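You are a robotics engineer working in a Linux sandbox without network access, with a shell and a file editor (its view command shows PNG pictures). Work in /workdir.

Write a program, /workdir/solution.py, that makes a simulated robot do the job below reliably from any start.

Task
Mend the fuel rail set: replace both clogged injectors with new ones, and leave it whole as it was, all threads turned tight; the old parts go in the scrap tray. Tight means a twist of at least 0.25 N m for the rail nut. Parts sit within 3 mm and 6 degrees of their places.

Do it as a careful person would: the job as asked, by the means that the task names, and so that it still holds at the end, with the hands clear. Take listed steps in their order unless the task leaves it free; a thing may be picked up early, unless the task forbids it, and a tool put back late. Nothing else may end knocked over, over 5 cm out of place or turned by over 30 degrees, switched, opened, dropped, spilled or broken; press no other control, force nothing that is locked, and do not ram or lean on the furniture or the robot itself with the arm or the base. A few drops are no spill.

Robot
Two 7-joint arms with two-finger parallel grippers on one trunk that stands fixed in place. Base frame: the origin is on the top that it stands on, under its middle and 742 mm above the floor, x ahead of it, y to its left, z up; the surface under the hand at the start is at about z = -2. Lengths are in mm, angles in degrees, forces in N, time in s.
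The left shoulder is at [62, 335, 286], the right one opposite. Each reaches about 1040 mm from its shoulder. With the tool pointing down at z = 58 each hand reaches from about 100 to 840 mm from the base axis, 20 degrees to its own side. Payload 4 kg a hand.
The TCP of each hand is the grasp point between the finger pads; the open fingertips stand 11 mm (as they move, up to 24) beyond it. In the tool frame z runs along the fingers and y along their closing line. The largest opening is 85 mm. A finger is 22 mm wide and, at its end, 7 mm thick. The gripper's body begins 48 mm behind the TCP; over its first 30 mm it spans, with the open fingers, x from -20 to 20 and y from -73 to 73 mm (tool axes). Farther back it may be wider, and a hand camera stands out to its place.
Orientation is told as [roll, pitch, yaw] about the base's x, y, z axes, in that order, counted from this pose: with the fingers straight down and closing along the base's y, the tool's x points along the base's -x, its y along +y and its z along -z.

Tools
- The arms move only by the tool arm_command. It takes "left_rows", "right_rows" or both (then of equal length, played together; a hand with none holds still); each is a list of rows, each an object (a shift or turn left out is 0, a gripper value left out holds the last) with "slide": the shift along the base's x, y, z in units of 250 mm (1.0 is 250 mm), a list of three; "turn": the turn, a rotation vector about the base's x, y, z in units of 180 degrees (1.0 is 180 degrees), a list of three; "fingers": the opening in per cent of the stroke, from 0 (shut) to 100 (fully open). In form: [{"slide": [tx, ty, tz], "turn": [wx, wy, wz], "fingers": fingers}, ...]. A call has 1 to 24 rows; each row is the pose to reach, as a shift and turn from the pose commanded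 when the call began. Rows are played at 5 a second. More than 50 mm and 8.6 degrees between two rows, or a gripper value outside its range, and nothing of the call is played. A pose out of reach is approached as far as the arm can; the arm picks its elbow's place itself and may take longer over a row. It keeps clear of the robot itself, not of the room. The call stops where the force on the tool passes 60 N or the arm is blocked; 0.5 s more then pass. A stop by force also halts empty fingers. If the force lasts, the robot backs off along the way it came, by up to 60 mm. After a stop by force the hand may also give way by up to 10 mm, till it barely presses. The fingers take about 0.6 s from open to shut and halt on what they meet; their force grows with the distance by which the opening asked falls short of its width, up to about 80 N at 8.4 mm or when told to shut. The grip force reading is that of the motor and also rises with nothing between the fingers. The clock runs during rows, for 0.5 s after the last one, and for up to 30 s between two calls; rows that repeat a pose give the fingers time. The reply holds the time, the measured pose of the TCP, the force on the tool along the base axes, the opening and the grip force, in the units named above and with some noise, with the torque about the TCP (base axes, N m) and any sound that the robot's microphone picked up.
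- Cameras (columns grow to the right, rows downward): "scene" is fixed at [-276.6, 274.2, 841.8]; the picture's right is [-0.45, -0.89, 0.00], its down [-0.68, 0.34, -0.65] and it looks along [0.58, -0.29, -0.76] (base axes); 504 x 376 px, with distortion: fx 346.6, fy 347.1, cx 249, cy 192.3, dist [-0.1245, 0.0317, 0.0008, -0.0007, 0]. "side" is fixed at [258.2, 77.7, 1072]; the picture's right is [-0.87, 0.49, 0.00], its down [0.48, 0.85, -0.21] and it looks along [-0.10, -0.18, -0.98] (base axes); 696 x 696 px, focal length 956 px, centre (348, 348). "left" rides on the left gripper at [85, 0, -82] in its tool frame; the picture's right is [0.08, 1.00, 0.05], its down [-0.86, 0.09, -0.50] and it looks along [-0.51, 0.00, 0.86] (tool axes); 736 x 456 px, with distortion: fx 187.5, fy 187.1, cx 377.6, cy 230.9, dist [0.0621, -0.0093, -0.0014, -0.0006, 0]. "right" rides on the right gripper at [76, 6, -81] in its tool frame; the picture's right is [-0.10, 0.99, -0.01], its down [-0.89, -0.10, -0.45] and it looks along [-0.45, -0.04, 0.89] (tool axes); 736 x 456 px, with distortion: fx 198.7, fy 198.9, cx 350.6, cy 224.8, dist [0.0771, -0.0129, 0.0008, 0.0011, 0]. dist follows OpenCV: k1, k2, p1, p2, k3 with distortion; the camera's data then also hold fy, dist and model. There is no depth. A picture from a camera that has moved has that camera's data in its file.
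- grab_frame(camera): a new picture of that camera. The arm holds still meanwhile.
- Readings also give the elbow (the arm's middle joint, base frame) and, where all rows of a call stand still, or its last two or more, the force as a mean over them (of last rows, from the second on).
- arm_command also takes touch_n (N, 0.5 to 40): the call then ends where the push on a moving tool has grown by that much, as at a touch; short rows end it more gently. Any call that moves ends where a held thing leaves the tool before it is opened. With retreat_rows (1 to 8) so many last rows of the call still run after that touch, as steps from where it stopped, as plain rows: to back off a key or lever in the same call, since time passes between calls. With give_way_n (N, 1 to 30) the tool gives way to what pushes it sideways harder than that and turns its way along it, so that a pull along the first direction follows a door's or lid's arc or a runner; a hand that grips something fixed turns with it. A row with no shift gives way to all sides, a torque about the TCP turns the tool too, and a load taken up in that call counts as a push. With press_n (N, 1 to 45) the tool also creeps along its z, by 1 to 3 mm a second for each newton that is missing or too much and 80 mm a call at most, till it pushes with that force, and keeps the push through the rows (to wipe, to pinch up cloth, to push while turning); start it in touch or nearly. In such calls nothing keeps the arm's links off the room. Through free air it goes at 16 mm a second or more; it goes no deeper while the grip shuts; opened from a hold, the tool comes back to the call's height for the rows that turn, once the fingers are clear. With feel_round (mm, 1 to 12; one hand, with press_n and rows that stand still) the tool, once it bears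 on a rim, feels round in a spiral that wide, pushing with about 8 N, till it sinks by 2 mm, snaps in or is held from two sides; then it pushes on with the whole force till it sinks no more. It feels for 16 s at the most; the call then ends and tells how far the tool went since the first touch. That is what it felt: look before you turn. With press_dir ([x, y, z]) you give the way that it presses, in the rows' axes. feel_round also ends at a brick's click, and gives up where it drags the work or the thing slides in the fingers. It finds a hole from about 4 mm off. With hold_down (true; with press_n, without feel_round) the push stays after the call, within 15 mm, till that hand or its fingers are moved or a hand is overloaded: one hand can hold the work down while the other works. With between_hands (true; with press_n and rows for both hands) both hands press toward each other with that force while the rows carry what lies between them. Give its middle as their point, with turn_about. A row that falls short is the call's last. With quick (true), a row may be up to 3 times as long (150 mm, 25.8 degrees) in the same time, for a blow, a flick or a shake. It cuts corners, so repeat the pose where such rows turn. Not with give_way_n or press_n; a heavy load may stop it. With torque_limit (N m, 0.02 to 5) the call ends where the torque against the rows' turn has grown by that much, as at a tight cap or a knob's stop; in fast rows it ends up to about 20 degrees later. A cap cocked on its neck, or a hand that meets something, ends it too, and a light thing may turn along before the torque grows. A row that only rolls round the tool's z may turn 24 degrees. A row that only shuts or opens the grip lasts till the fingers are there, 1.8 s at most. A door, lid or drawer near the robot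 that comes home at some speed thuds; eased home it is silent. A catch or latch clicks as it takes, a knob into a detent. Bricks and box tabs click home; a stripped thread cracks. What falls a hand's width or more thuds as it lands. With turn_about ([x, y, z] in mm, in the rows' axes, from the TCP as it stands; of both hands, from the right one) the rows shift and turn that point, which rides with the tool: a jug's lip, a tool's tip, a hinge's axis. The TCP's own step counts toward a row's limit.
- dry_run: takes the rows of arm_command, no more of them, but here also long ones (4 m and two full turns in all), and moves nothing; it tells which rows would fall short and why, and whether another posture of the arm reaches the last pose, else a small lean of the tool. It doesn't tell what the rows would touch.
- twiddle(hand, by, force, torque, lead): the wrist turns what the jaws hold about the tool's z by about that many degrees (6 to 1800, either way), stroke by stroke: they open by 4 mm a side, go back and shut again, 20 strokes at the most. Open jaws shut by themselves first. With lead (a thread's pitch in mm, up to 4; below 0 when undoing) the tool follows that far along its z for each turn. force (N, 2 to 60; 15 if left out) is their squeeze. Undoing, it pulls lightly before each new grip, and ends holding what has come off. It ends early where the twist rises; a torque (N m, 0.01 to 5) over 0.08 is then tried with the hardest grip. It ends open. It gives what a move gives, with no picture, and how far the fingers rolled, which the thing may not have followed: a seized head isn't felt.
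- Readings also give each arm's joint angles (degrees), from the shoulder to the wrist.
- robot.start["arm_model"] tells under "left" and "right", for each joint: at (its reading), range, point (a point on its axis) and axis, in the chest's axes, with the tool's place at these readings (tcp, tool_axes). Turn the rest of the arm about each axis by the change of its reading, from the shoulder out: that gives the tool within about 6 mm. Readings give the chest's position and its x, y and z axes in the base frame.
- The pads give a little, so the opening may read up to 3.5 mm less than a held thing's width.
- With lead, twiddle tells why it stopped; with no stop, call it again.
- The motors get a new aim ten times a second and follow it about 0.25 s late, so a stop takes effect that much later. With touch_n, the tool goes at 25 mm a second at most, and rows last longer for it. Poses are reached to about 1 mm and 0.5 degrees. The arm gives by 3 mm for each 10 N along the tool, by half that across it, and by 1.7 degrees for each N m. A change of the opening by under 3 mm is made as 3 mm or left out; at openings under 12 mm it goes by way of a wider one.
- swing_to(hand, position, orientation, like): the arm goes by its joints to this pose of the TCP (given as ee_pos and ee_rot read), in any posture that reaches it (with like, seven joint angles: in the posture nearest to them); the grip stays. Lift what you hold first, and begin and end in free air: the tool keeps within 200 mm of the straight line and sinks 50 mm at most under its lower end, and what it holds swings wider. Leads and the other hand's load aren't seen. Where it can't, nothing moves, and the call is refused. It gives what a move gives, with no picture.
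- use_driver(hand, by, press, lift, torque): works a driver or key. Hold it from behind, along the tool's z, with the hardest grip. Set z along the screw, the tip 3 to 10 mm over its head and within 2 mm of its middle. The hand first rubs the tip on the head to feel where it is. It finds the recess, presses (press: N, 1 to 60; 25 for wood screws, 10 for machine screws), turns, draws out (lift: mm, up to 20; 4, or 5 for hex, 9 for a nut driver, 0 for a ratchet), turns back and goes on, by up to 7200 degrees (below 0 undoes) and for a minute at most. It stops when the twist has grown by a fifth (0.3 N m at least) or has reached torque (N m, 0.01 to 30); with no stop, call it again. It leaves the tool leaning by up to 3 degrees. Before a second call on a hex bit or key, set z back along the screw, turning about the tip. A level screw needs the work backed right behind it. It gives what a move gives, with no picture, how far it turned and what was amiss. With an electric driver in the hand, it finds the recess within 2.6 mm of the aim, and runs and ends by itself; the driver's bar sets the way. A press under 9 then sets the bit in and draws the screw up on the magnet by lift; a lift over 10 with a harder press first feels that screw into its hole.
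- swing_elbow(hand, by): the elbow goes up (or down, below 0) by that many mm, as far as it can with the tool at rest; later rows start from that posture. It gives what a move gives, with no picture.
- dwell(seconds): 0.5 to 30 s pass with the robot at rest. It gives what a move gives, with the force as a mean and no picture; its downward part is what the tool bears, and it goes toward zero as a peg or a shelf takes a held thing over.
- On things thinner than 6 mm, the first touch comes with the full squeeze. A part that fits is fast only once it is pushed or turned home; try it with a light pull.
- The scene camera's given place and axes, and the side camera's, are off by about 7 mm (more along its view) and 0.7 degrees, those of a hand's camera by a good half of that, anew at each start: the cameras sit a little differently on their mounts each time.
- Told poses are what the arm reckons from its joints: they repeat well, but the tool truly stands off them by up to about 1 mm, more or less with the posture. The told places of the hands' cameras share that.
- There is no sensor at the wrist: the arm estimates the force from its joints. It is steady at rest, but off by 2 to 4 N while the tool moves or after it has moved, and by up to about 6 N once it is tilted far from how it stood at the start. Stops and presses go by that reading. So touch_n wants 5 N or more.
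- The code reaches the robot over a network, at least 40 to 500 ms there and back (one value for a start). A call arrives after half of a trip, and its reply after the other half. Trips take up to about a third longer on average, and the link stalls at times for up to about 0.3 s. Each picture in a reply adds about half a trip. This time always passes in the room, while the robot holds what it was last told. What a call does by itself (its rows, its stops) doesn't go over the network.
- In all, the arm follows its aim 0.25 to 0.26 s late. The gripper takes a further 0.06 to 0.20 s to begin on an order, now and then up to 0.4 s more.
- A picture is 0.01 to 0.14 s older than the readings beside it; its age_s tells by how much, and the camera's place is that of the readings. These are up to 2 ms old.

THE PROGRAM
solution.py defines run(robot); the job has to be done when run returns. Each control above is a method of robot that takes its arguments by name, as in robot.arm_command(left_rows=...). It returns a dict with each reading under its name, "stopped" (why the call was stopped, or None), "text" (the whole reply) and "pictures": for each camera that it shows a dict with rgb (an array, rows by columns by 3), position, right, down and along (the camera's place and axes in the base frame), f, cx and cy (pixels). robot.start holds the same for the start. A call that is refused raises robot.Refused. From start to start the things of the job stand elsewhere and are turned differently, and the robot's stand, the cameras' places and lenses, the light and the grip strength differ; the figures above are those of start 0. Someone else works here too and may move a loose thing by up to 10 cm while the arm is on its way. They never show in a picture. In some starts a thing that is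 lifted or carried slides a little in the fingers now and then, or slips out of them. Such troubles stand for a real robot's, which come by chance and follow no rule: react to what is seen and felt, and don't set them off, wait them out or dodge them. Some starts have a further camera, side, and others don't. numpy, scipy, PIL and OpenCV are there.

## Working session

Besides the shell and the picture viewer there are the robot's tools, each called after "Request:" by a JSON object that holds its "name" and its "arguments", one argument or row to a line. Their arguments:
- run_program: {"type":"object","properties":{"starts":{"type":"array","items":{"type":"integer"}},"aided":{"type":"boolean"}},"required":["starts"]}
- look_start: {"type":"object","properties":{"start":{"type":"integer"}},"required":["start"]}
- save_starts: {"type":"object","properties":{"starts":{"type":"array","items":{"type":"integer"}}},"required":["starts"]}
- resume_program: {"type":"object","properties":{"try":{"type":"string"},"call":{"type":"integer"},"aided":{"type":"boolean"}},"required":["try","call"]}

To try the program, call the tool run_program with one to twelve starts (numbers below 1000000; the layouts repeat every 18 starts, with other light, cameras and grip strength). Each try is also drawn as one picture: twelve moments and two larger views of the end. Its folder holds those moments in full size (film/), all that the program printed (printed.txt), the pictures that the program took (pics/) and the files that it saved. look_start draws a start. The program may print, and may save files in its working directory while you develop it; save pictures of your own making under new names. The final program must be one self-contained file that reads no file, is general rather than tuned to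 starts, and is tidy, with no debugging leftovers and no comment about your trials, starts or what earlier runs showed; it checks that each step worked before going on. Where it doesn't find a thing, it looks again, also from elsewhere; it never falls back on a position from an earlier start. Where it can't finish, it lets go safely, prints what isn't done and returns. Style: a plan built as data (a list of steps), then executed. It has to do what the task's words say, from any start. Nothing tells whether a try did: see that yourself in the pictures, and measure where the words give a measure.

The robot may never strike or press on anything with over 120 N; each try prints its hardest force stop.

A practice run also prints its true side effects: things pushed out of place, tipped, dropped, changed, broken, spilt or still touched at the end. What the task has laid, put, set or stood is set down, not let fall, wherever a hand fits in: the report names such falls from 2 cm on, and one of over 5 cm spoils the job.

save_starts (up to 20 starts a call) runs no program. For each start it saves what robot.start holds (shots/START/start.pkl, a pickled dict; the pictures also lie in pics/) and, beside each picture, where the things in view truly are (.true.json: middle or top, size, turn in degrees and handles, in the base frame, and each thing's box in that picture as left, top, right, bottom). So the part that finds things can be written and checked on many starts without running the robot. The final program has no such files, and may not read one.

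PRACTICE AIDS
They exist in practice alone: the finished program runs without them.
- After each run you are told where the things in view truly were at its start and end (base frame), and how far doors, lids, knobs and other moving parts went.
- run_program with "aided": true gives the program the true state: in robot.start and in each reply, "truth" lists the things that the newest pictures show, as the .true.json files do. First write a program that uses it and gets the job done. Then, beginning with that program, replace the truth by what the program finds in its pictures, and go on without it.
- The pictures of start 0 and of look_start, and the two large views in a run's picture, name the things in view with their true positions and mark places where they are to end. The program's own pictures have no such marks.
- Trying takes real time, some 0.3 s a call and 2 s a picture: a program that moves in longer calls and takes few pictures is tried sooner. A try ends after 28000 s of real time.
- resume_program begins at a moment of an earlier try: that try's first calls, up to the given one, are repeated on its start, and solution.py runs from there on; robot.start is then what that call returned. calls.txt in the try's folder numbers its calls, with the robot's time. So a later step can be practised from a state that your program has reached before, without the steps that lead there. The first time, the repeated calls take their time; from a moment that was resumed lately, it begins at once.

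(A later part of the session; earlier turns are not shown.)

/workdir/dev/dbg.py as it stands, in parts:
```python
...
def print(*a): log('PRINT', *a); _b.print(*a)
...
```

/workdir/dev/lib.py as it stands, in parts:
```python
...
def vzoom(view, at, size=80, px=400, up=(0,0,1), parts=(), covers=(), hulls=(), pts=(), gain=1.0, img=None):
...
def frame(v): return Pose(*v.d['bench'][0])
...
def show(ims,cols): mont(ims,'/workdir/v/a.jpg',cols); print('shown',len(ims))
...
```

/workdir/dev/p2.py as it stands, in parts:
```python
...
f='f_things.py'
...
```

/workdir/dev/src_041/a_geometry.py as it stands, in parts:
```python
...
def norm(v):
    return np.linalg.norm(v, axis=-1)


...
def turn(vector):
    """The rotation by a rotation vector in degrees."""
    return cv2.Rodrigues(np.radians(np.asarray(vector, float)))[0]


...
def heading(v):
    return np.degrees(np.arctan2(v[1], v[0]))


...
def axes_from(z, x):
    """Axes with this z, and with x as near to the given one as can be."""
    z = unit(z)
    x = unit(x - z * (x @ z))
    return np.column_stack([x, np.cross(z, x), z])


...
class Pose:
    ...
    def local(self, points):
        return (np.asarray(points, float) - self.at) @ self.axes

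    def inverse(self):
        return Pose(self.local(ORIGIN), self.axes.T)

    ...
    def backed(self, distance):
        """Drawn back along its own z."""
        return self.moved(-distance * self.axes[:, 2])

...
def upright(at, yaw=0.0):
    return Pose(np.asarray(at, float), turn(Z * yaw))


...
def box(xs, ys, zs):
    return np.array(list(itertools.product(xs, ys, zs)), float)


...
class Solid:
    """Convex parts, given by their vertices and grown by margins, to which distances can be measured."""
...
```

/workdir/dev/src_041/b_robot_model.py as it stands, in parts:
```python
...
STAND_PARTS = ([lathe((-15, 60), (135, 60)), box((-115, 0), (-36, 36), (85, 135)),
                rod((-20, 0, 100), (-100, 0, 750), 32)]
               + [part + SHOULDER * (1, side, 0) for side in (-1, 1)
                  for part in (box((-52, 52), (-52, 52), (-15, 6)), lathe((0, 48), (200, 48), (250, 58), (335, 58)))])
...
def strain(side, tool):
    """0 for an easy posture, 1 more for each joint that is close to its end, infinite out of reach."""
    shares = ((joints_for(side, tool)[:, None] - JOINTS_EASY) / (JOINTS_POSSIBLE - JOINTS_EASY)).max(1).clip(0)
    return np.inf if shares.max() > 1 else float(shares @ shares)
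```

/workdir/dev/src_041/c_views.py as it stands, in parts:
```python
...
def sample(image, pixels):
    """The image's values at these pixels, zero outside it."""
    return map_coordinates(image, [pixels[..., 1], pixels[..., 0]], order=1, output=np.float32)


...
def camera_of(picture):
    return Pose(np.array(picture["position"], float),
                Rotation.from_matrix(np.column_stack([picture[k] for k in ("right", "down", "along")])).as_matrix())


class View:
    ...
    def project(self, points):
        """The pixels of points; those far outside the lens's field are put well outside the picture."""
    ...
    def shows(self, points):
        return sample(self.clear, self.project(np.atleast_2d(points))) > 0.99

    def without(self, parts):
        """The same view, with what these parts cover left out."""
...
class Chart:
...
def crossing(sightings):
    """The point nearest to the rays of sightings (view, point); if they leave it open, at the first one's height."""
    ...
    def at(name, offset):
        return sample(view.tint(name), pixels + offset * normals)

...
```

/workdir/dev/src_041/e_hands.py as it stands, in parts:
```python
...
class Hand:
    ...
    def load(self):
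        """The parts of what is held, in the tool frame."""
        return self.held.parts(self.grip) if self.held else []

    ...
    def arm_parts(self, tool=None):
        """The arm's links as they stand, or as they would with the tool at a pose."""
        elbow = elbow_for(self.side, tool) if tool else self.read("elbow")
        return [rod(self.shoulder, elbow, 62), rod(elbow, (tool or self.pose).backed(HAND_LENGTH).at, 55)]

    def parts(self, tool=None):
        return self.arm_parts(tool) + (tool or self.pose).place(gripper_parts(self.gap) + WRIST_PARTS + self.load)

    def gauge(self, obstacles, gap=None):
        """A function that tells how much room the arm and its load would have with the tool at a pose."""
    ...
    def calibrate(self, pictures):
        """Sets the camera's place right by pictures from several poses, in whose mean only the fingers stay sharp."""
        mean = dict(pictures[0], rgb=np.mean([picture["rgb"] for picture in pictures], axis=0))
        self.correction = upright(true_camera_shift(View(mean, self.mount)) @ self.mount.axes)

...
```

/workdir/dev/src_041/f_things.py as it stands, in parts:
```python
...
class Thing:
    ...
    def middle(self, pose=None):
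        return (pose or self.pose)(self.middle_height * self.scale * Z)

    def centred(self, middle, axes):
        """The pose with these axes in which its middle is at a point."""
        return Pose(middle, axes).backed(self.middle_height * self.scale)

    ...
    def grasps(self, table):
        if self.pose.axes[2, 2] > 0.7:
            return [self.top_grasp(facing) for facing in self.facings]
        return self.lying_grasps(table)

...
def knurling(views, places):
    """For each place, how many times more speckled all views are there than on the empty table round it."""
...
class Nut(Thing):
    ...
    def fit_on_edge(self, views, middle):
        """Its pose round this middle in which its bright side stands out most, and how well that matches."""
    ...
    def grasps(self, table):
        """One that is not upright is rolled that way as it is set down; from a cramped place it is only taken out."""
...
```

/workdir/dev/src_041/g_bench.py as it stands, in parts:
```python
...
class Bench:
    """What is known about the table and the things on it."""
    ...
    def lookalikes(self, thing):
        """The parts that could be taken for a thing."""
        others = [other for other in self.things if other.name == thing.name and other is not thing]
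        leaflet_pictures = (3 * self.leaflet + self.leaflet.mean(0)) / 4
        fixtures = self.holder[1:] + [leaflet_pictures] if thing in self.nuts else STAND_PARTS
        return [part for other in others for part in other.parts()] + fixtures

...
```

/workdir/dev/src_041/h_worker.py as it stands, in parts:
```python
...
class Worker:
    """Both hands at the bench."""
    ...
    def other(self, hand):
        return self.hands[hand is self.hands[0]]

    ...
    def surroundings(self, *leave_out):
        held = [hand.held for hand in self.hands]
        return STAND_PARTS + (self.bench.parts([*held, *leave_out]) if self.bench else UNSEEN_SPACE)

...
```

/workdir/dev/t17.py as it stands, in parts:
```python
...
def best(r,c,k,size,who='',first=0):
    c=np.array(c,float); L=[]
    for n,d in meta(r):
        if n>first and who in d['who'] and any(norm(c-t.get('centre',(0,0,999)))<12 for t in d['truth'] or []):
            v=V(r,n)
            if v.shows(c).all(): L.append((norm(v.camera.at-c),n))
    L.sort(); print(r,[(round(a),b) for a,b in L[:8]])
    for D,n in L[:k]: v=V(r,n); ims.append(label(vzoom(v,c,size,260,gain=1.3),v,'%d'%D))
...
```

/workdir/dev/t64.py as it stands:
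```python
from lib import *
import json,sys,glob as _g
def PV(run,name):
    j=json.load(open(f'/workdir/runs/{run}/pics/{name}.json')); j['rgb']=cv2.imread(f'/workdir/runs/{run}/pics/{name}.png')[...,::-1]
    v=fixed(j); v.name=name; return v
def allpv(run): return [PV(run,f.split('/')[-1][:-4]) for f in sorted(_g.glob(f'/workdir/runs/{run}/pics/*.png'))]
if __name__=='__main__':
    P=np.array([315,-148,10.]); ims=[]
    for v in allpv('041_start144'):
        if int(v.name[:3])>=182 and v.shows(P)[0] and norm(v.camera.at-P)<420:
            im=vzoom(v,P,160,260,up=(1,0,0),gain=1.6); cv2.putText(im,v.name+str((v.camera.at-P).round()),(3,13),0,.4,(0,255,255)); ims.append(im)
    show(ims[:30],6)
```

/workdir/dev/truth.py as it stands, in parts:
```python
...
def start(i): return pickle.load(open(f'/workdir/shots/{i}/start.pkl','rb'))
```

```bash
cd /workdir/runs; for d in 02[5-9]_* 03* 04*; do if grep -q "nut slipped" $d/printed.txt 2>/dev/null; then echo "$d: $(grep -c 'nut slipped' $d/printed.txt) | $(grep -c 'nowhere' $d/printed.txt) nowhere | $(grep -c 'room enough' $d/printed.txt) noroom | $(grep -h 'mended\|Not done' $d/printed.txt | cut -c1-60)"; fi; done; echo; grep -L "mended" 03*/printed.txt 04*/printed.txt; ls -d 03* 04* | wc -l
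```

```text
025_start54: 2 | 1 nowhere | 4 noroom | Not done: fit the second new injector; put the rail back; sc
025_start57: 3 | 7 nowhere | 0 noroom | Not done: screw the second rail nut on tight.
025_start58: 1 | 0 nowhere | 0 noroom | Not done: take off the first rail nut; take off the second r
025_start59: 3 | 0 nowhere | 0 noroom | The fuel rail set is mended.
025_start60: 1 | 7 nowhere | 0 noroom | Not done: take off the second rail nut; take off the rail; s
025_start61: 1 | 6 nowhere | 0 noroom | Not done: scrap the first clogged injector; scrap the second
025_start63: 1 | 7 nowhere | 0 noroom | Not done: take off the first rail nut; take off the second r
025_start64: 4 | 0 nowhere | 0 noroom | The fuel rail set is mended.
025_start65: 1 | 7 nowhere | 0 noroom | Not done: take off the second rail nut; take off the rail; s
025_start66: 3 | 0 nowhere | 0 noroom | The fuel rail set is mended.
026_start76: 1 | 0 nowhere | 0 noroom | The fuel rail set is mended.
028_start99: 1 | 7 nowhere | 0 noroom | Not done: screw the first rail nut on tight; screw the secon
029_start68: 1 | 0 nowhere | 0 noroom | The fuel rail set is mended.
029_start91: 1 | 0 nowhere | 0 noroom | The fuel rail set is mended.
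030_start101: 1 | 0 nowhere | 5 noroom | Not done: fit the second new injector; put the rail back; sc
030_start109: 2 | 0 nowhere | 0 noroom | The fuel rail set is mended.
030_start99: 1 | 0 nowhere | 0 noroom | The fuel rail set is mended.
035_start101: 2 | 0 nowhere | 0 noroom | The fuel rail set is mended.
035_start106: 1 | 0 nowhere | 0 noroom | The fuel rail set is mended.
036_start121: 1 | 0 nowhere | 0 noroom | The fuel rail set is mended.
036_start122: 1 | 0 nowhere | 0 noroom | The fuel rail set is mended.
037_start139: 1 | 0 nowhere | 0 noroom | The fuel rail set is mended.
037_start157: 1 | 0 nowhere | 0 noroom | The fuel rail set is mended.
037_start193: 1 | 0 nowhere | 0 noroom | The fuel rail set is mended.
041_start140: 1 | 0 nowhere | 0 noroom | The fuel rail set is mended.
041_start144: 1 | 2 nowhere | 2 noroom | Not done: take off the second rail nut; take off the rail; s

030_start101/printed.txt
031_start95/printed.txt
032_start95/printed.txt
033_start95/printed.txt
034_start103/printed.txt
035_start110/printed.txt
035_start112/printed.txt
038_start127/printed.txt
039_start127/printed.txt
041_start144/printed.txt
70
```

Request:
{"name": "save_starts", "arguments": {
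  "starts": [144]
}}

```text
shots/144: start.pkl, pics/000_scene.true.json, pics/000_right.true.json, pics/000_left.true.json, pics/000_side.true.json
```

```bash
sed -n 578,760p /workdir/solution.py
```

```text
# ---------------------------------------------------------------- the hands

FREE_ROOM = 25.0
PLAY = 12.0
TOUCH = 10.0
GIVE = 0.3
BOWS = 0, -35, 35, -70, 70, -110, 110, -160, 160


def true_camera_shift(view):
    """How far a hand camera truly is off its told place, found from where it sees the open fingers.

    The view is given in the tool frame, and so is the shift.
    """
    h, t = OPEN / 2, fingertip(OPEN)
    edges = [(np.multiply(a, (1, side, 1)), np.multiply(b, (1, side, 1)), side) for side in (-1, 1)
             for a, b in (((-11, h, t - 30), (-11, h, t - 4)), ((-6.5, h, t), (7.5, h, t)))]
    points = np.vstack([np.linspace(a, b, 10) for a, b, _ in edges])
    along = np.repeat([unit(b - a) * side for a, b, side in edges], 10, axis=0)
    normals = unit(view.project(points + along) - view.project(points))[:, ::-1] * (1, -1)
    across = np.arange(-14, 14.1, 0.7)
    shifts = box(across, across, np.arange(-14, 14.1, 2)) @ axes_from(view.camera.at, Y).T
    pixels, light = view.project(points - shifts[:, None]), np.log(view.tint("light") + 20)
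    contrast = np.clip(sample(light, pixels + normals) - sample(light, pixels - normals), -0.6, 0.6).mean(1)
    shift = shifts[contrast.argmax()]
    for _ in range(3):
        seen = find_edges(view, "dark", view.project(points - shift), normals, 2)[0]
        shift = least_squares(lambda d: ((view.project(points - d) - seen) * normals).sum(1), shift,
                              loss="soft_l1", f_scale=0.3).x
    return shift


class Hand:
    """One arm with its gripper and camera. `readings` is shared by both hands."""

    def __init__(self, robot, name, readings):
        self.robot, self.name, self.readings = robot, name, readings
        self.side = 1 if name == "left" else -1
        self.shoulder = SHOULDER * (1, self.side, 1)
        self.rest = from_above((370, 540 * self.side, 380), 60 * self.side)
        self.aim = self.pose
        self.mount = self.pose.inverse() @ camera_of(robot.start["pictures"][name])
        self.correction = upright(ORIGIN)
        self.held, self.grasp, self.held_gap, self.snapped = None, None, 0.0, False
        self.grip = self.first_grip = self.grip_bias = None
        self.random = np.random.default_rng(0)

    def read(self, what):
        return np.array(self.readings[f"{self.name}_{what}"], float)

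    @property
    def pose(self):
        rotation = Rotation.from_euler("xyz", self.read("ee_rot"), degrees=True)
        return Pose(self.read("ee_pos"), rotation.as_matrix() @ DOWN)

    @property
    def gap(self):
        return float(self.read("finger_gap"))

    @property
    def push(self):
        """The force with which the tool pushes down; below 0 it pulls."""
        return self.read("contact_force")[2]

    @property
    def load(self):
        """The parts of what is held, in the tool frame."""
        return self.held.parts(self.grip) if self.held else []

    def reach_to(self, point):
        return norm((point - self.shoulder)[:2])

    def heard(self, sound):
        return any(line.startswith("heard") and sound in line for line in self.readings["text"].splitlines())

    def arm_parts(self, tool=None):
        """The arm's links as they stand, or as they would with the tool at a pose."""
        elbow = elbow_for(self.side, tool) if tool else self.read("elbow")
        return [rod(self.shoulder, elbow, 62), rod(elbow, (tool or self.pose).backed(HAND_LENGTH).at, 55)]

    def parts(self, tool=None):
        return self.arm_parts(tool) + (tool or self.pose).place(gripper_parts(self.gap) + WRIST_PARTS + self.load)

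    def gauge(self, obstacles, gap=None):
        """A function that tells how much room the arm and its load would have with the tool at a pose."""
        points = hand_points(round(gap or self.gap))
        points = np.vstack([points, wireframe(self.load, 15)]) if self.held else points

        def room(tool, solid=obstacles):
            forearm = np.linspace(elbow_for(self.side, tool), tool.backed(HAND_LENGTH).at, 8)
            return solid.clearance(tool(points), solid.clearance(forearm, 105) - 50)

        return room

    def take_picture(self):
        return self.robot.grab_frame(camera=self.name)["pictures"][self.name]

    def calibrate(self, pictures):
        """Sets the camera's place right by pictures from several poses, in whose mean only the fingers stay sharp."""
        mean = dict(pictures[0], rgb=np.mean([picture["rgb"] for picture in pictures], axis=0))
        self.correction = upright(true_camera_shift(View(mean, self.mount)) @ self.mount.axes)

    def look(self, picture=None):
        """The view of a picture from its camera, or else of a new one."""
        picture = picture or self.take_picture()
        view = View(picture, camera_of(picture) @ self.correction)
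        return view.without((camera_of(picture) @ self.mount.inverse()).place(gripper_parts(self.gap)))

    def take(self, thing, grasp):
        """Notes that the fingers have shut on a thing, which brings it to their middle."""
        self.held, self.grasp, self.held_gap = thing, grasp, self.gap
        self.grip = (grasp.tool.inverse() @ thing.pose).moved(grasp.tool.local(self.pose.at) * (-1, 0, -1))
        if grasp.hold == "top":
            self.know_grip(self.grip, self.look())

    def see_grip(self, view):
        return self.held.fit_in_hand([view.seen_from(self.pose)], self.first_grip)

    def know_grip(self, grip, view):
        """Takes a measure of the grip, and notes by how much the hand's own view is off it."""
        self.grip = self.first_grip = grip
        self.grip_bias = self.see_grip(view).inverse() @ grip

    def check_grip(self):
        """Looks how far a thing held by its top has slid in the fingers, and tells whether it is still held so."""
        if abs(self.gap - self.held_gap) > 2.5:
            self.grasp.hold = "awkward"
        if self.grasp.hold == "top":
            self.grip = self.see_grip(self.look()) @ self.grip_bias
        return self.grasp.hold == "top"

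    def tool_for_load(self, pose):
        """The tool pose that brings the held thing to a pose."""
        return pose @ self.grip.inverse()

    def leave(self):
        """Notes that the held thing stays where it is now."""
        thing, self.held = self.held, None
        thing.pose = self.pose @ self.grip
        return thing

    def rows(self, poses):
        """The rows for poses, with turns that run on smoothly past half a revolution."""
        rows, last = [], ORIGIN
        for shift, vector in map(self.aim.way_to, poses):
            last = min(vector, vector - 360 * unit(vector), key=lambda v: norm(v - last))
            rows.append({"slide": (shift / 250).tolist(), "turn": (last / 180).tolist()})
        return rows

    def note(self, reply, aim=None):
        """Takes in the reply to a call that moved this arm."""
        self.readings.update(reply)
        self.aim = self.pose if aim is None or reply["stopped"] else aim
        self.snapped = self.heard("snap") or self.snapped and not self.heard("pop")
        if self.held and (self.gap < self.held_gap / 2 or "left the tool" in reply["text"]):
            thing = self.leave()
            thing.lost = True
            raise Trouble(f"the {thing.name} slipped out of the {self.name} hand")

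    def command(self, rows, **options):
        """Plays rows and tells whether they were stopped."""
        aim = self.aim.moved(np.multiply(rows[-1].get("slide", ORIGIN), 250))
        aim = aim.turned(np.multiply(rows[-1].get("turn", ORIGIN), 180))
        self.note(self.robot.arm_command(**{f"{self.name}_rows": rows}, **options), aim)
        if "out of reach" in self.readings["text"]:
            self.aim = self.pose
            raise Trouble(f"the {self.name} arm cannot reach its place")
        return bool(self.readings["stopped"])

    def set_gap(self, gap):
        self.command([{"fingers": float(np.clip(gap / 85 * 100, 0, 100))}])

    def is_at(self, pose, slack):
        shift, vector = self.pose.way_to(pose)
        return norm(shift) < slack and norm(vector) < slack * 0.6

    def follow(self, poses):
        """Goes through poses in free air and comes to rest at the last."""
        poses = [*poses, poses[-1]]
        for first in range(0, len(poses), 24):
            if self.command(self.rows(poses[first:first + 24])):
                raise Trouble(f"the {self.name} arm was stopped on its way")
        if not self.is_at(poses[-1], 2.0):
```

```bash
cd /workdir/dev; grep -l "knurling\|pairs(" *.py | xargs ls -lt | head; cat > t65.py <<'EOF'
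from t64 import *
import os
RUN='041_start144'
def setup():
    class Rb:
        class Refused(Exception): pass
        def dry_run(s,**k): return dict(text='every row is in reach')
    rb=Rb(); rb.start=pickle.load(open('/workdir/shots/144/start.pkl','rb')); w=Worker(rb)
    def pic(name):
        j=json.load(open(f'/workdir/runs/{RUN}/pics/{name}.json')); j['rgb']=cv2.imread(f'/workdir/runs/{RUN}/pics/{name}.png')[...,::-1]; return j
    views=[]
    for h,ns in zip(w.hands,((0,10,15,20),(0,28,33,38))):
        ps=[pic('%03d_%s'%(n,h.name)) for n in ns]; h.calibrate(ps)
        views+=[h.look(p).without(h.arm_parts(camera_of(p)@h.mount.inverse())+w.other(h).parts(None if h.side>0 or p is ps[0] else w.other(h).rest)+STAND_PARTS) for p in ps]
    if not os.path.exists('/tmp/b144.pkl'): pickle.dump(Bench(views),open('/tmp/b144.pkl','wb'))
    w.bench=b=pickle.load(open('/tmp/b144.pkl','rb')); b.nuts[0].pose=upright((420,451,b.table)); b.nuts[0].mounted=False
    nut=b.nuts[1]; nut.lost=True; nut.mounted=False
    def look(name):
        h=w.hands[name.endswith('right')]; p=pic(name); tool=camera_of(p)@h.mount.inverse()
        v=h.look(p).without(h.arm_parts(tool)+w.other(h).parts(w.other(h).rest)+b.lookalikes(nut)); v.empty=v.without(w.surroundings(nut)).clear; v.tool=tool; v.name=name; return v
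    return w,b,nut,look
if __name__=='__main__':
    w,b,nut,look=setup(); P=np.array([315,-148,10.])
    print(b.table,b.scale,b.frame.local(P)/b.scale)
    for yaw in (-82,-60,-100,98):
        nut.pose=nut.centred(P,axes_from(turn(Z*yaw)@X,Z)); best=[]
        for h in w.hands:
            S=Solid(w.surroundings(nut))
            for g in nut.grasps(b.table):
                for play in (12,6):
                    r=min(h.gauge(S,g.width+play)(g.tool.backed(d)) for d in (0,20,40)); best.append((round(r,1),h.name,play,round(g.cost,1),g.tool.axes[:,2].round(2).tolist(),round(strain(h.side,g.tool),1)))
        print(yaw,sorted(best,reverse=True)[:3])
    names=[f.split('/')[-1][:-4] for f in sorted(__import__('glob').glob(f'/workdir/runs/{RUN}/pics/*.png')) if 194<=int(f.split('/')[-1][:3])<=322]
    for a,c in zip(names[::2],names[1::2]):
        vs=[look(a),look(c)]
        class T: pass
        sg=[]
        for v in vs: t=T(); t.camera=v.tool; sg.append((t,v.tool.backed(-100).at))
        place=crossing(sg)
        print(a,c,place.round(),[round(norm(v.tool.at-place)) for v in vs],[(int(v.shows(P)[0]),float(sample(v.empty,v.project(P[None]))[0].round(1))) for v in vs],knurling(vs,P+box((-4,0,4),(-4,0,4),(0,))).max().round(1),end=' ')
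        p,m=nut.fit_on_edge(vs,P); print('edge',(nut.middle(p)-P).round(),round(heading(p.axes[:,2])),round(float(m),2))
EOF
python3 t65.py
```

```text
-rw-r--r-- 1 agent agent 6474 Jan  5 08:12 lib.py
-rw-r--r-- 1 agent agent 3303 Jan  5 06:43 p4.py
-rw-r--r-- 1 agent agent 2372 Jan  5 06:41 t38.py
-rw-r--r-- 1 agent agent 2419 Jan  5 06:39 p3.py
-rw-r--r-- 1 agent agent 1150 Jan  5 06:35 t21.py
-rw-r--r-- 1 agent agent 1185 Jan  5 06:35 t35.py
-rw-r--r-- 1 agent agent 2385 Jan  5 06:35 p2.py
-rw-r--r-- 1 agent agent 1134 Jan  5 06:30 t34.py
-rw-r--r-- 1 agent agent 1543 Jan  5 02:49 t22.py
0.8142817295514959 0.9499249653624974 [142.83  60.07   9.67]
-82 [(-0.7, 'right', 12, 9.0, [-0.09, 0.64, -0.77], inf), (-0.7, 'left', 12, 9.0, [-0.09, 0.64, -0.77], inf), (-1.0, 'right', 6, 9.0, [-0.09, 0.64, -0.77], inf)]
-60 [(-1.8, 'right', 6, 1.3, [-0.32, 0.56, -0.77], inf), (-1.8, 'left', 6, 1.3, [-0.32, 0.56, -0.77], inf), (-2.1, 'right', 12, 9.0, [-0.26, 0.46, -0.85], inf)]
-100 [(-4.1, 'right', 6, 9.0, [0.04, 0.2, -0.98], inf), (-4.1, 'right', 6, 9.0, [0.04, 0.2, -0.98], inf), (-4.1, 'left', 6, 9.0, [0.04, 0.2, -0.98], 1.0)]
98 [(-4.8, 'right', 12, 9.0, [0.0, 0.0, -1.0], 0.6), (-4.8, 'right', 12, 9.0, [0.0, 0.0, -1.0], 0.5), (-4.8, 'left', 12, 9.0, [0.0, 0.0, -1.0], inf)]
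194_right 199_right [ 377. -322.  121.] [100, 99] [(1, 1.0), (0, 0.0)] 0.0 edge [-1. -1. -2.] 102 0.0
202_right 206_right [ 440. -450.  121.] [100, 101] [(0, 0.0), (1, 1.0)] 0.0 edge [-2. -2.  2.] 96 0.0
209_right 214_right [ 263. -260.   54.] [100, 99] [(1, 1.0), (1, 1.0)] 2.1 edge [ 0. -2.  2.] 96 0.3
217_right 220_right [ 315. -149.   80.] [101, 102] [(1, 1.0), (1, 1.0)] 0.4 edge [ 0. -1.  2.] 90 0.26
223_right 228_right [ 440. -149.  124.] [97, 97] [(1, 1.0), (1, 1.0)] 0.6 edge [ 0. -2.  2.] 90 0.13
231_right 234_right [ 161. -450.   18.] [204, 203] [(1, 1.0), (0, 0.0)] 0.0 edge [-3. -7.  2.] 84 0.0
237_right 242_right [ 160. -150.  122.] [99, 100] [(0, 0.0), (1, 0.20000000298023224)] 0.1 edge [-9. -2.  0.] -156 0.01
245_right 249_right [ 241. -150.  102.] [98, 98] [(1, 0.0), (1, 1.0)] 0.0 edge [ 0. -1.  2.] 102 0.0
257_left 260_left [439. 150.  15.] [267, 207] [(0, 0.0), (0, 0.0)] 0.0 edge [-9.  3.  2.] -168 0.0
263_left 266_left [159. 151.  12.] [209, 209] [(0, 0.0), (0, 0.0)] 0.0 edge [-10. -10.  -2.] 0 0.0
269_left 285_left [ 50. 196.  15.] [168, 167] [(0, 0.0), (0, 0.0)] 0.0 edge [-10. -10.  -2.] 0 0.0
293_left 306_left [ 49. 199.  13.] [171, 169] [(0, 0.0), (0, 0.0)] 0.0 edge [-10. -10.  -2.] 0 0.0
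311_left 316_left [440. 450. 121.] [100, 100] [(0, 0.0), (0, 0.0)] 0.0 edge [-10.  -3.   2.] -144 0.0
319_left 322_left [161. 450.  16.] [205, 205] [(0, 0.0), (0, 0.0)] 0.0 edge [ 0.  3. -2.] 48 0.0
```

```bash
cd /workdir/dev; cat > t66.py <<'EOF'
from t65 import *
import glob
w,b,nut,look=setup(); ims=[]
names=[f.split('/')[-1][:-4] for f in sorted(glob.glob(f'/workdir/runs/{RUN}/pics/*.png')) if 500<=int(f.split('/')[-1][:3])]
for n in names:
    v=look(n); t=v.tool; P=t.at+t.axes[:,2]*(12-t.at[2])/t.axes[2,2]; print(n,t.at.round(),P.round(),round(norm(P-t.at)))
    if norm(P-t.at)<130:
        im=vzoom(v,P,130,300,up=(1,0,0),gain=1.5); cv2.putText(im,n+str(P.round()),(3,13),0,.4,(0,255,255)); ims.append(im)
show(ims[:15],5)
EOF
python3 t66.py
```

```text
503_left [440. 150. 281.] [439. 151.  12.] 269
506_left [351. 150. 202.] [439. 151.  12.] 209
509_left [160. 150. 221.] [160. 150.  12.] 209
514_left [160. 150. 221.] [160. 150.  12.] 209
521_right [ 82. 194.  81.] [ 49. 194.  12.] 76
524_right [124. 193. 168.] [ 51. 194.  12.] 172
532_right [ 45. 197.  71.] [ 50. 208.  12.] 60
554_left [-24. 200. 163.] [ 46. 201.  12.] 167
563_left [144. 201. 218.] [ 47. 202.  12.] 227
566_left [149. 198. 222.] [ 51. 197.  12.] 231
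571_left [-21. 197. 167.] [ 52. 197.  12.] 171
574_left [-21. 198. 167.] [ 51. 198.  12.] 171
579_left [147. 198. 221.] [ 48. 198.  12.] 232
582_left [135. 200. 202.] [ 47. 200.  12.] 209
585_left [ 47. 200. 341.] [ 47. 200.  12.] 329
588_left [160. 151. 221.] [159. 151.  12.] 209
592_left [159. 149. 221.] [158. 150.  12.] 209
596_left [122. 195. 168.] [ 50. 195.  12.] 171
599_left [123. 195. 167.] [ 50. 196.  12.] 171
602_left [148. 201. 222.] [ 51. 201.  12.] 231
605_left [ 51. 128. 167.] [ 51. 201.  12.] 171
610_left [146. 195. 217.] [ 50. 195.  12.] 227
613_left [-21. 195. 163.] [ 48. 196.  12.] 166
616_left [ 51. 164.  81.] [ 51. 197.  12.] 77
620_left [123. 196. 167.] [ 50. 196.  12.] 171
630_right [ 49. 201.  71.] [ 49. 200.  12.] 59
643_left [146. 201. 218.] [ 49. 201.  12.] 228
648_left [-22. 201. 163.] [ 48. 201.  12.] 166
662_left [ 50. 148. 122.] [ 49. 200.  12.] 122
665_left [149. 198. 222.] [ 52. 198.  12.] 231
674_right [122. 196. 164.] [ 51. 196.  12.] 167
679_right [ 48. 196.  84.] [ 48. 196.  12.] 72
688_left [147. 197. 218.] [ 50. 197.  12.] 228
691_left [ 49. 125. 163.] [ 49. 196.  12.] 167
701_right [ 48. 196.  75.] [ 53. 208.  12.] 64
shown 7
```

View /workdir/v/a.jpg

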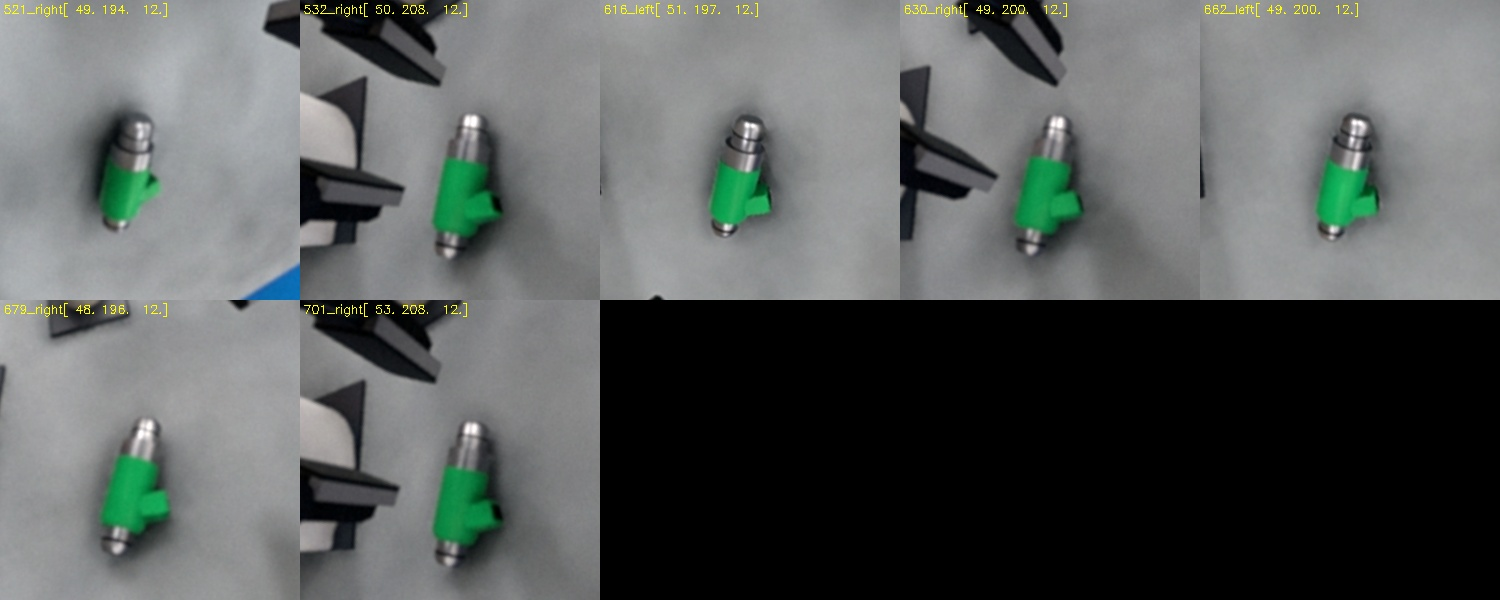

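```bash
cd /workdir/dev; cat t38.py; echo; cat t35.py; cat par.sh; sed -n 1455,1518p ../solution.py
```

```text
from lib import *
import sys,time
A={(a[0],a[1]):a for a in pickle.load(open('/tmp/nutpairs.pkl','rb'))}; ims=[]
ARC = np.array([turn(Z * way) @ (12.5, 0, 0) for way in (-55, -30, -10, 10, 30, 55)])
BAND = np.vstack([ARC + z * Z for z in (-4, 0, 4)])
BESIDE = np.vstack([ARC - 8 * Z, ARC + 8 * Z, box((0,), (-15, 15), (-4, 0, 4))])
def band(views, middle, scale, w=1):
    middles = middle + box(range(-10, 11), range(-10, 11), (-2, 0, 2)); ways=[turn(Z*yaw)@X for yaw in range(0,180,6)]
    scores = np.zeros((len(views),len(ways), len(middles)))
    for view,S in zip(views,scores):
        light = np.log(view.tint("light") + 10)
        feature = light + w*cv2.morphologyEx(light, cv2.MORPH_GRADIENT, np.ones((3, 3)))
        for k, way in enumerate(ways):
            axes = axes_from(way, view.camera.at - middle)
            inside, outside = (sample(feature, view.project(middles[:, None] + scale*points @ axes.T)) for points in (BAND, BESIDE))
            S[k] = inside.mean(1) - 0.5*inside.std(1) - outside.mean(1)-0.5*outside.std(1)
    k,j=np.unravel_index(scores.mean(0).argmax(),scores.shape[1:])
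    return middles[j],ways[k],scores[:,k,j]
K=[('025_start64',123),('025_start64',125),('025_start64',129),('025_start64',135),('028_start99',116),('028_start99',70),('028_start99',104),('024_start54',80),('024_start54',134),('025_start63',97),('025_start61',15),('024_start62',78)]
K+=[k for k,a in A.items() if a[6] and not a[3] and (a[5]<10 or a[5]>170)]
for i,key in enumerate(K):
    r,n,place,far,tc,ttilt,inview=A[key]
    b=bench_of(r); vs=[V(r,n),V(r,n+1)]; e=vs[1].d; vs=[v.without(armparts(v)) for v in vs]
    sync(b,e); nut=b.nuts['second' in e['tag']]; nut.mounted=False
    for v in vs: v.empty=v.without(b.parts([nut])+STAND_PARTS).clear
    spots = Chart.around((*tc[:2], b.table + 12), 30, 4).points.reshape(-1, 3); R=knurling(vs,spots); t=time.time()
    m,way,s=band(vs,spots[R.argmax()],b.scale)
    Ps=[nut.centred(m-1.75*sd*way,axes_from(sd*way,Z)) for sd in (-1,1)]
    L=[nut.likeness(vs,nut.middle(P)+box((-1,0,1),(-1,0,1),(-1,0,1)),P.axes).max() for P in Ps]; P=Ps[np.argmax(L)]
    print(key,int(ttilt),'knurl %.1f'%R.max(),s,int(heading(P.axes[:,2])),(nut.middle(P)-tc).round(1),np.round(L,2),'%.1fs'%(time.time()-t))
    if i<12:
        for v in vs: ims.append(label(vzoom(v,tc,60,230,gain=1.2,parts=nut.parts(P)),v))
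show(ims,6)

from lib import *
import lib,sys,collections,os
if os.environ.get('X'): exec(open(os.environ['X']).read(),lib.__dict__)
A=pickle.load(open('/tmp/nutpairs.pkl','rb')); seen=collections.Counter(); B=[]
for a in A:
    k=(a[0],tuple(a[4].round(-1)),a[6]); seen[k]+=1
    if seen[k]<=(14 if a[6] else 8): B.append(a)
part=int(sys.argv[1])
for r,n,place,far,tc,ttilt,inview in B[part::2]:
    b=bench_of(r); vs=[V(r,n),V(r,n+1)]; e=vs[1].d; vs=[v.without(armparts(v)) for v in vs]
    sync(b,e); nut=b.nuts['second' in e['tag']]; nut.mounted=False
    vs=[v.without(b.lookalikes(nut)) for v in vs]
    for v in vs: v.empty=v.without(b.parts([nut])+STAND_PARTS).clear
    P,match=nut.find(vs,place,260 if far else 125,b.table); c=nut.middle(P); tilt=angle_between(P.axes[:,2],Z); ok=norm(c-tc)<14
    tag='ok' if ok and (far and match>.3 or match>.55 and abs(tilt-ttilt)<20 and norm(c-tc)<4) else 'WEAK' if ok else 'FALSE' if match>.55 and not far else 'MISS' if inview else 'lure' if match>.3 else 'none'
    print(tag,r[1:3]+'_'+r[-2:],n,'far' if far else '   ','m%.2f'%match,c.round(),'err',(c-tc).round(1),'t%d/%d'%(tilt,ttilt),'lone %.1f %.1f'%tuple(lib.knurling(vs,np.array([c,tc]))))
#!/bin/bash
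# par.sh script args... : splits args over two processes
export OMP_NUM_THREADS=1 OPENBLAS_NUM_THREADS=1; s=$1; shift; R=("$@"); n=$(( (${#R[@]}+1)/2 ))
python3 $s ${R[@]:0:$n} > /tmp/o1 2>&1 & python3 $s ${R[@]:$n} > /tmp/o2 2>&1; wait; cat /tmp/o1 /tmp/o2
    """Places on the table where the views agree that something green lies or stands, the likeliest first."""
    places = []
    for height in (10, 38):
        chart = Chart(*WORK_AREA, table + height, 2.5)
        votes = chart.votes(views, lambda view: view.mask("green"))
        for level in (0.3, 0.6):
            places += [(len(patch) * level, patch.mean(0)) for patch in chart.patches(votes > level, 100, 2500)]
    chosen = []
    for _, place in sorted(places, key=lambda place: -place[0]):
        if all(norm((place - other)[:2]) > 28 for other in chosen):
            chosen.append(place)
    return chosen


def find_spares(views, table, scale):
    """The loose new injectors, the likeliest first."""
    spares = []
    for place in green_places(views, table)[:5]:
        patch = place + box((-8, 0, 8), (-8, 0, 8), (0,))
        showing = [view for view in views if sample(view.mask("green"), view.project(patch)).mean() > 0.15]
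        spare = Injector(upright(place), scale, mounted=False)
        spare.pose, match = spare.find(showing, place, 30, table)
        if match > FAINT_MATCH and all(norm(spare.middle() - other.middle()) > 18 for other in spares):
            spares.append(spare)
    return spares


class Bench:
    """What is known about the table and the things on it."""

    def __init__(self, views):
        found = find_set(views)
        if found is None:
            raise Trouble("the fuel rail is not in view")
        self.frame, self.scale = found
        self.rail = Rail(self.spot(0, RAIL_HEIGHT), self.scale)
        self.nuts = [Nut(self.spot(x, NUT_HEIGHT), self.scale) for x in STUDS]
        self.studs = [nut.pose.at for nut in self.nuts]
        self.seated = [Injector(self.spot(x, SEAT_HEIGHT), self.scale) for x in SEATS]
        self.leaflet = find_leaflet(views, self.frame)
        views = [view.without([self.leaflet] + self.rail.parts()) for view in views]
        self.clogged_seats = self.find_clogged(views)
        for seat in self.clogged_seats:
            self.seated[seat].tint = "brown"
        views = [view.without(part for injector in self.seated for part in injector.parts()) for view in views]
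        self.tray, self.tray_half = find_tray(views, self.table) or (None, None)
        self.spares = find_spares(views, self.table, self.scale)[:2]
        if self.tray is None or len(self.spares) < 2:
            raise Trouble("the scrap tray or a new injector is not in view")
        views = [view.without(self.frame.place(MANIFOLD, self.scale)) for view in views]
        self.holder = find_holder(views, self.frame, self.scale)
        self.chart = Chart((60, 700), (-620, 620), self.table, 5)
        near_set = (abs(self.frame.local(self.chart.points)[..., :2]) < (550, 380)).all(2)
        self.bare = plain_table(views, self.chart) & near_set
        self.things = [self.rail, *self.nuts, *self.seated, *self.spares]

    def find_clogged(self, views):
        """The two seats whose injectors are not green."""
        greens = np.array([injector.overlap(views) for injector in self.seated])
        order = np.argsort(greens)
        if greens[order[2]] < 0.15 + greens[order[1]]:
            raise Trouble("the clogged injectors cannot be told from the good ones")
        return sorted(order[:2])
```

```bash
sed -n 760,880p /workdir/solution.py; cd /workdir/dev; ls e*.py; cat mk.sh; wc -l dbg.py
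```

```text
        if not self.is_at(poses[-1], 2.0):
            self.command([{}, {}])
        if not self.is_at(poses[-1], 8.0):
            raise Trouble(f"the {self.name} arm did not get to its place")

    def line(self, goal, step, start=None):
        start = start or self.aim
        shift, vector = start.way_to(goal)
        count = int(max(norm(shift) / step, norm(vector) / 8)) + 1
        return [start.moved(shift * k / count).turned(vector * k / count) for k in range(1, count + 1)]

    def move(self, goal, step=30):
        self.follow(self.line(goal, step))

    def settle(self, goal):
        """Goes to a pose and corrects what the readings show to be left over."""
        for slack in (0.4, 0.8, 1.0):
            if self.is_at(goal, slack):
                break
            self.aim = self.pose
            self.move(goal)

    def shift(self, vector, step=30, **options):
        """Shifts the aim, in touch with things or not, and tells whether that was stopped."""
        return self.command(self.rows(self.line(self.aim.moved(vector), step)), **options)

    def feel(self, vector, force=TOUCH):
        """Shifts slowly and tells whether that ended at a touch. A touch counts once it is felt twice."""
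        end, way, first_touch = self.aim.at + vector, unit(vector), None
        while self.shift(vector, max(2.0, norm(vector) / 23), touch_n=force):
            vector = way * ((end - self.aim.at) @ way)
            if vector @ way < GIVE * force + 1 or first_touch is not None and norm(self.aim.at - first_touch) < 1:
                return True
            first_touch = self.aim.at
        return False

    def ease_off(self):
        """Stops pushing down or pulling up."""
        self.shift((self.pose.at - self.aim.at) * Z)

    def press(self, force):
        """Pushes down until a snap is heard, the force is reached or the tool is driven aside, and eases off."""
        for _ in range(18):
            is_over = self.snapped or self.push >= force or norm((self.pose.at - self.aim.at)[:2]) > 5
            if is_over or self.shift(-np.clip((force - self.push) / 10, 0.7, 2) * Z):
                break
        self.ease_off()

    def is_held_down(self):
        """Tells by a light pull whether what the fingers grip is fast."""
        height = self.pose.at[2]
        self.shift(4 * Z)
        rise = self.pose.at[2] - height
        self.shift(-4 * Z)
        return rise < 2.5

    def roll(self, angle, rise=0.0, step=11, **options):
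        """Turns the upright tool about the vertical, and tells whether that was stopped."""
        count = int(abs(angle) / step) + 1
        axis = -self.aim.axes[:, 2]
        return self.command([{"turn": (axis * angle * k / count / 180).tolist(),
                              "slide": [0, 0, rise * k / count / 250]}
                             for k in range(1, count + 1)], **options)

    def twist_met(self, angle):
        """Turns what lies between the fingers with the hardest grip, lets go, and tells the twist that this freed."""
        self.set_gap(0)
        self.roll(angle)
        twist = self.read("wrist_torque")[2]
        self.set_gap(self.gap + PLAY / 2)
        return twist - self.read("wrist_torque")[2]

    def can_bend_to(self, pose):
        joints = joints_for(self.side, pose)
        return all(JOINTS_POSSIBLE[k, 0] <= joints[k] <= JOINTS_POSSIBLE[k, 1] for k in (3, 5))

    def raised(self, pose, height):
        """The pose lifted toward a height, as far as the joints allow."""
        while pose.at[2] < height and self.can_bend_to(pose.moved(20 * Z)):
            pose = pose.moved(20 * Z)
        return pose

    def drawn_clear(self, pose, room):
        """The pose drawn back until it has room round it, as far as the joints allow."""
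        best, most = pose, room(pose)
        for backed in map(pose.backed, range(15, 160, 15)):
            if most >= FREE_ROOM or not self.can_bend_to(backed):
                break
            best, most = max((best, most), (backed, room(backed)), key=lambda pair: pair[1])
        return best

    def arc(self, first, last):
        """The tool poses by which the joints go straight from one posture to another."""
        postures = np.linspace(first, last, int(abs(last - first).max() / 3) + 2)
        fine = [tool_for(self.side, joints) for joints in postures]
        steps = [max(norm(shift) / 40, norm(vector) / 7) for shift, vector in map(Pose.way_to, fine, fine[1:])]
        even_steps = np.linspace(0, sum(steps), int(sum(steps) + 1.99))
        shares = np.interp(even_steps, np.cumsum([0] + steps), np.linspace(0, 1, len(fine)))
        return [tool_for(self.side, first + (last - first) * share) for share in shares[1:]]

    def bowed(self, poses, bow):
        """The way on from the first of these poses to the last, with its middle bent aside by so much."""
        aside = bow * turn(Z * heading(poses[-1].at - poses[0].at)) @ Y
        shares = 1 - np.linspace(-1, 1, len(poses)) ** 4
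        poses = [pose.moved(share * aside) for pose, share in zip(poses, shares)]
        return [pose for start, goal in zip(poses, poses[1:]) for pose in self.line(goal, 45, start)]

    def search(self, first, last, is_free):
        """A free route between postures, from trees of short moves grown at both ends; None if they do not meet."""
        def nearest(tree, joints):
            return min(tree, key=lambda path: norm((path[-1] - joints) * JOINT_LEVERS))

        trees = [[first]], [[last]]
        for count in range(1200):
            target = self.random.uniform(*JOINTS_POSSIBLE.T)
            path = nearest(trees[count % 2], target)
            way = target - path[-1]
            path = path + [path[-1] + way * min(1, self.random.uniform(4, 25) / norm(way * JOINT_LEVERS))]
            if is_free(self.arc(*path[-2:])):
                trees[count % 2].append(path)
                rest = nearest(trees[1 - count % 2], path[-1])
e1.py
e10.py
e11.py
e12.py
e13.py
e2.py
e20.py
e21.py
e22.py
e23.py
e24.py
e25.py
e3.py
e4.py
e5.py
e6.py
e7.py
e8.py
e9.py
ed.py
#!/bin/bash
# mk.sh [experiment.py] : builds solution.py with instrumentation
cd /workdir/dev; (for f in src/[a-z]*.py; do cat $f; echo; echo; done; cat dbg.py $@) > ../solution.py; python3 -c "compile(open('/workdir/solution.py').read(),'s','exec')"; date
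82 dbg.py
```

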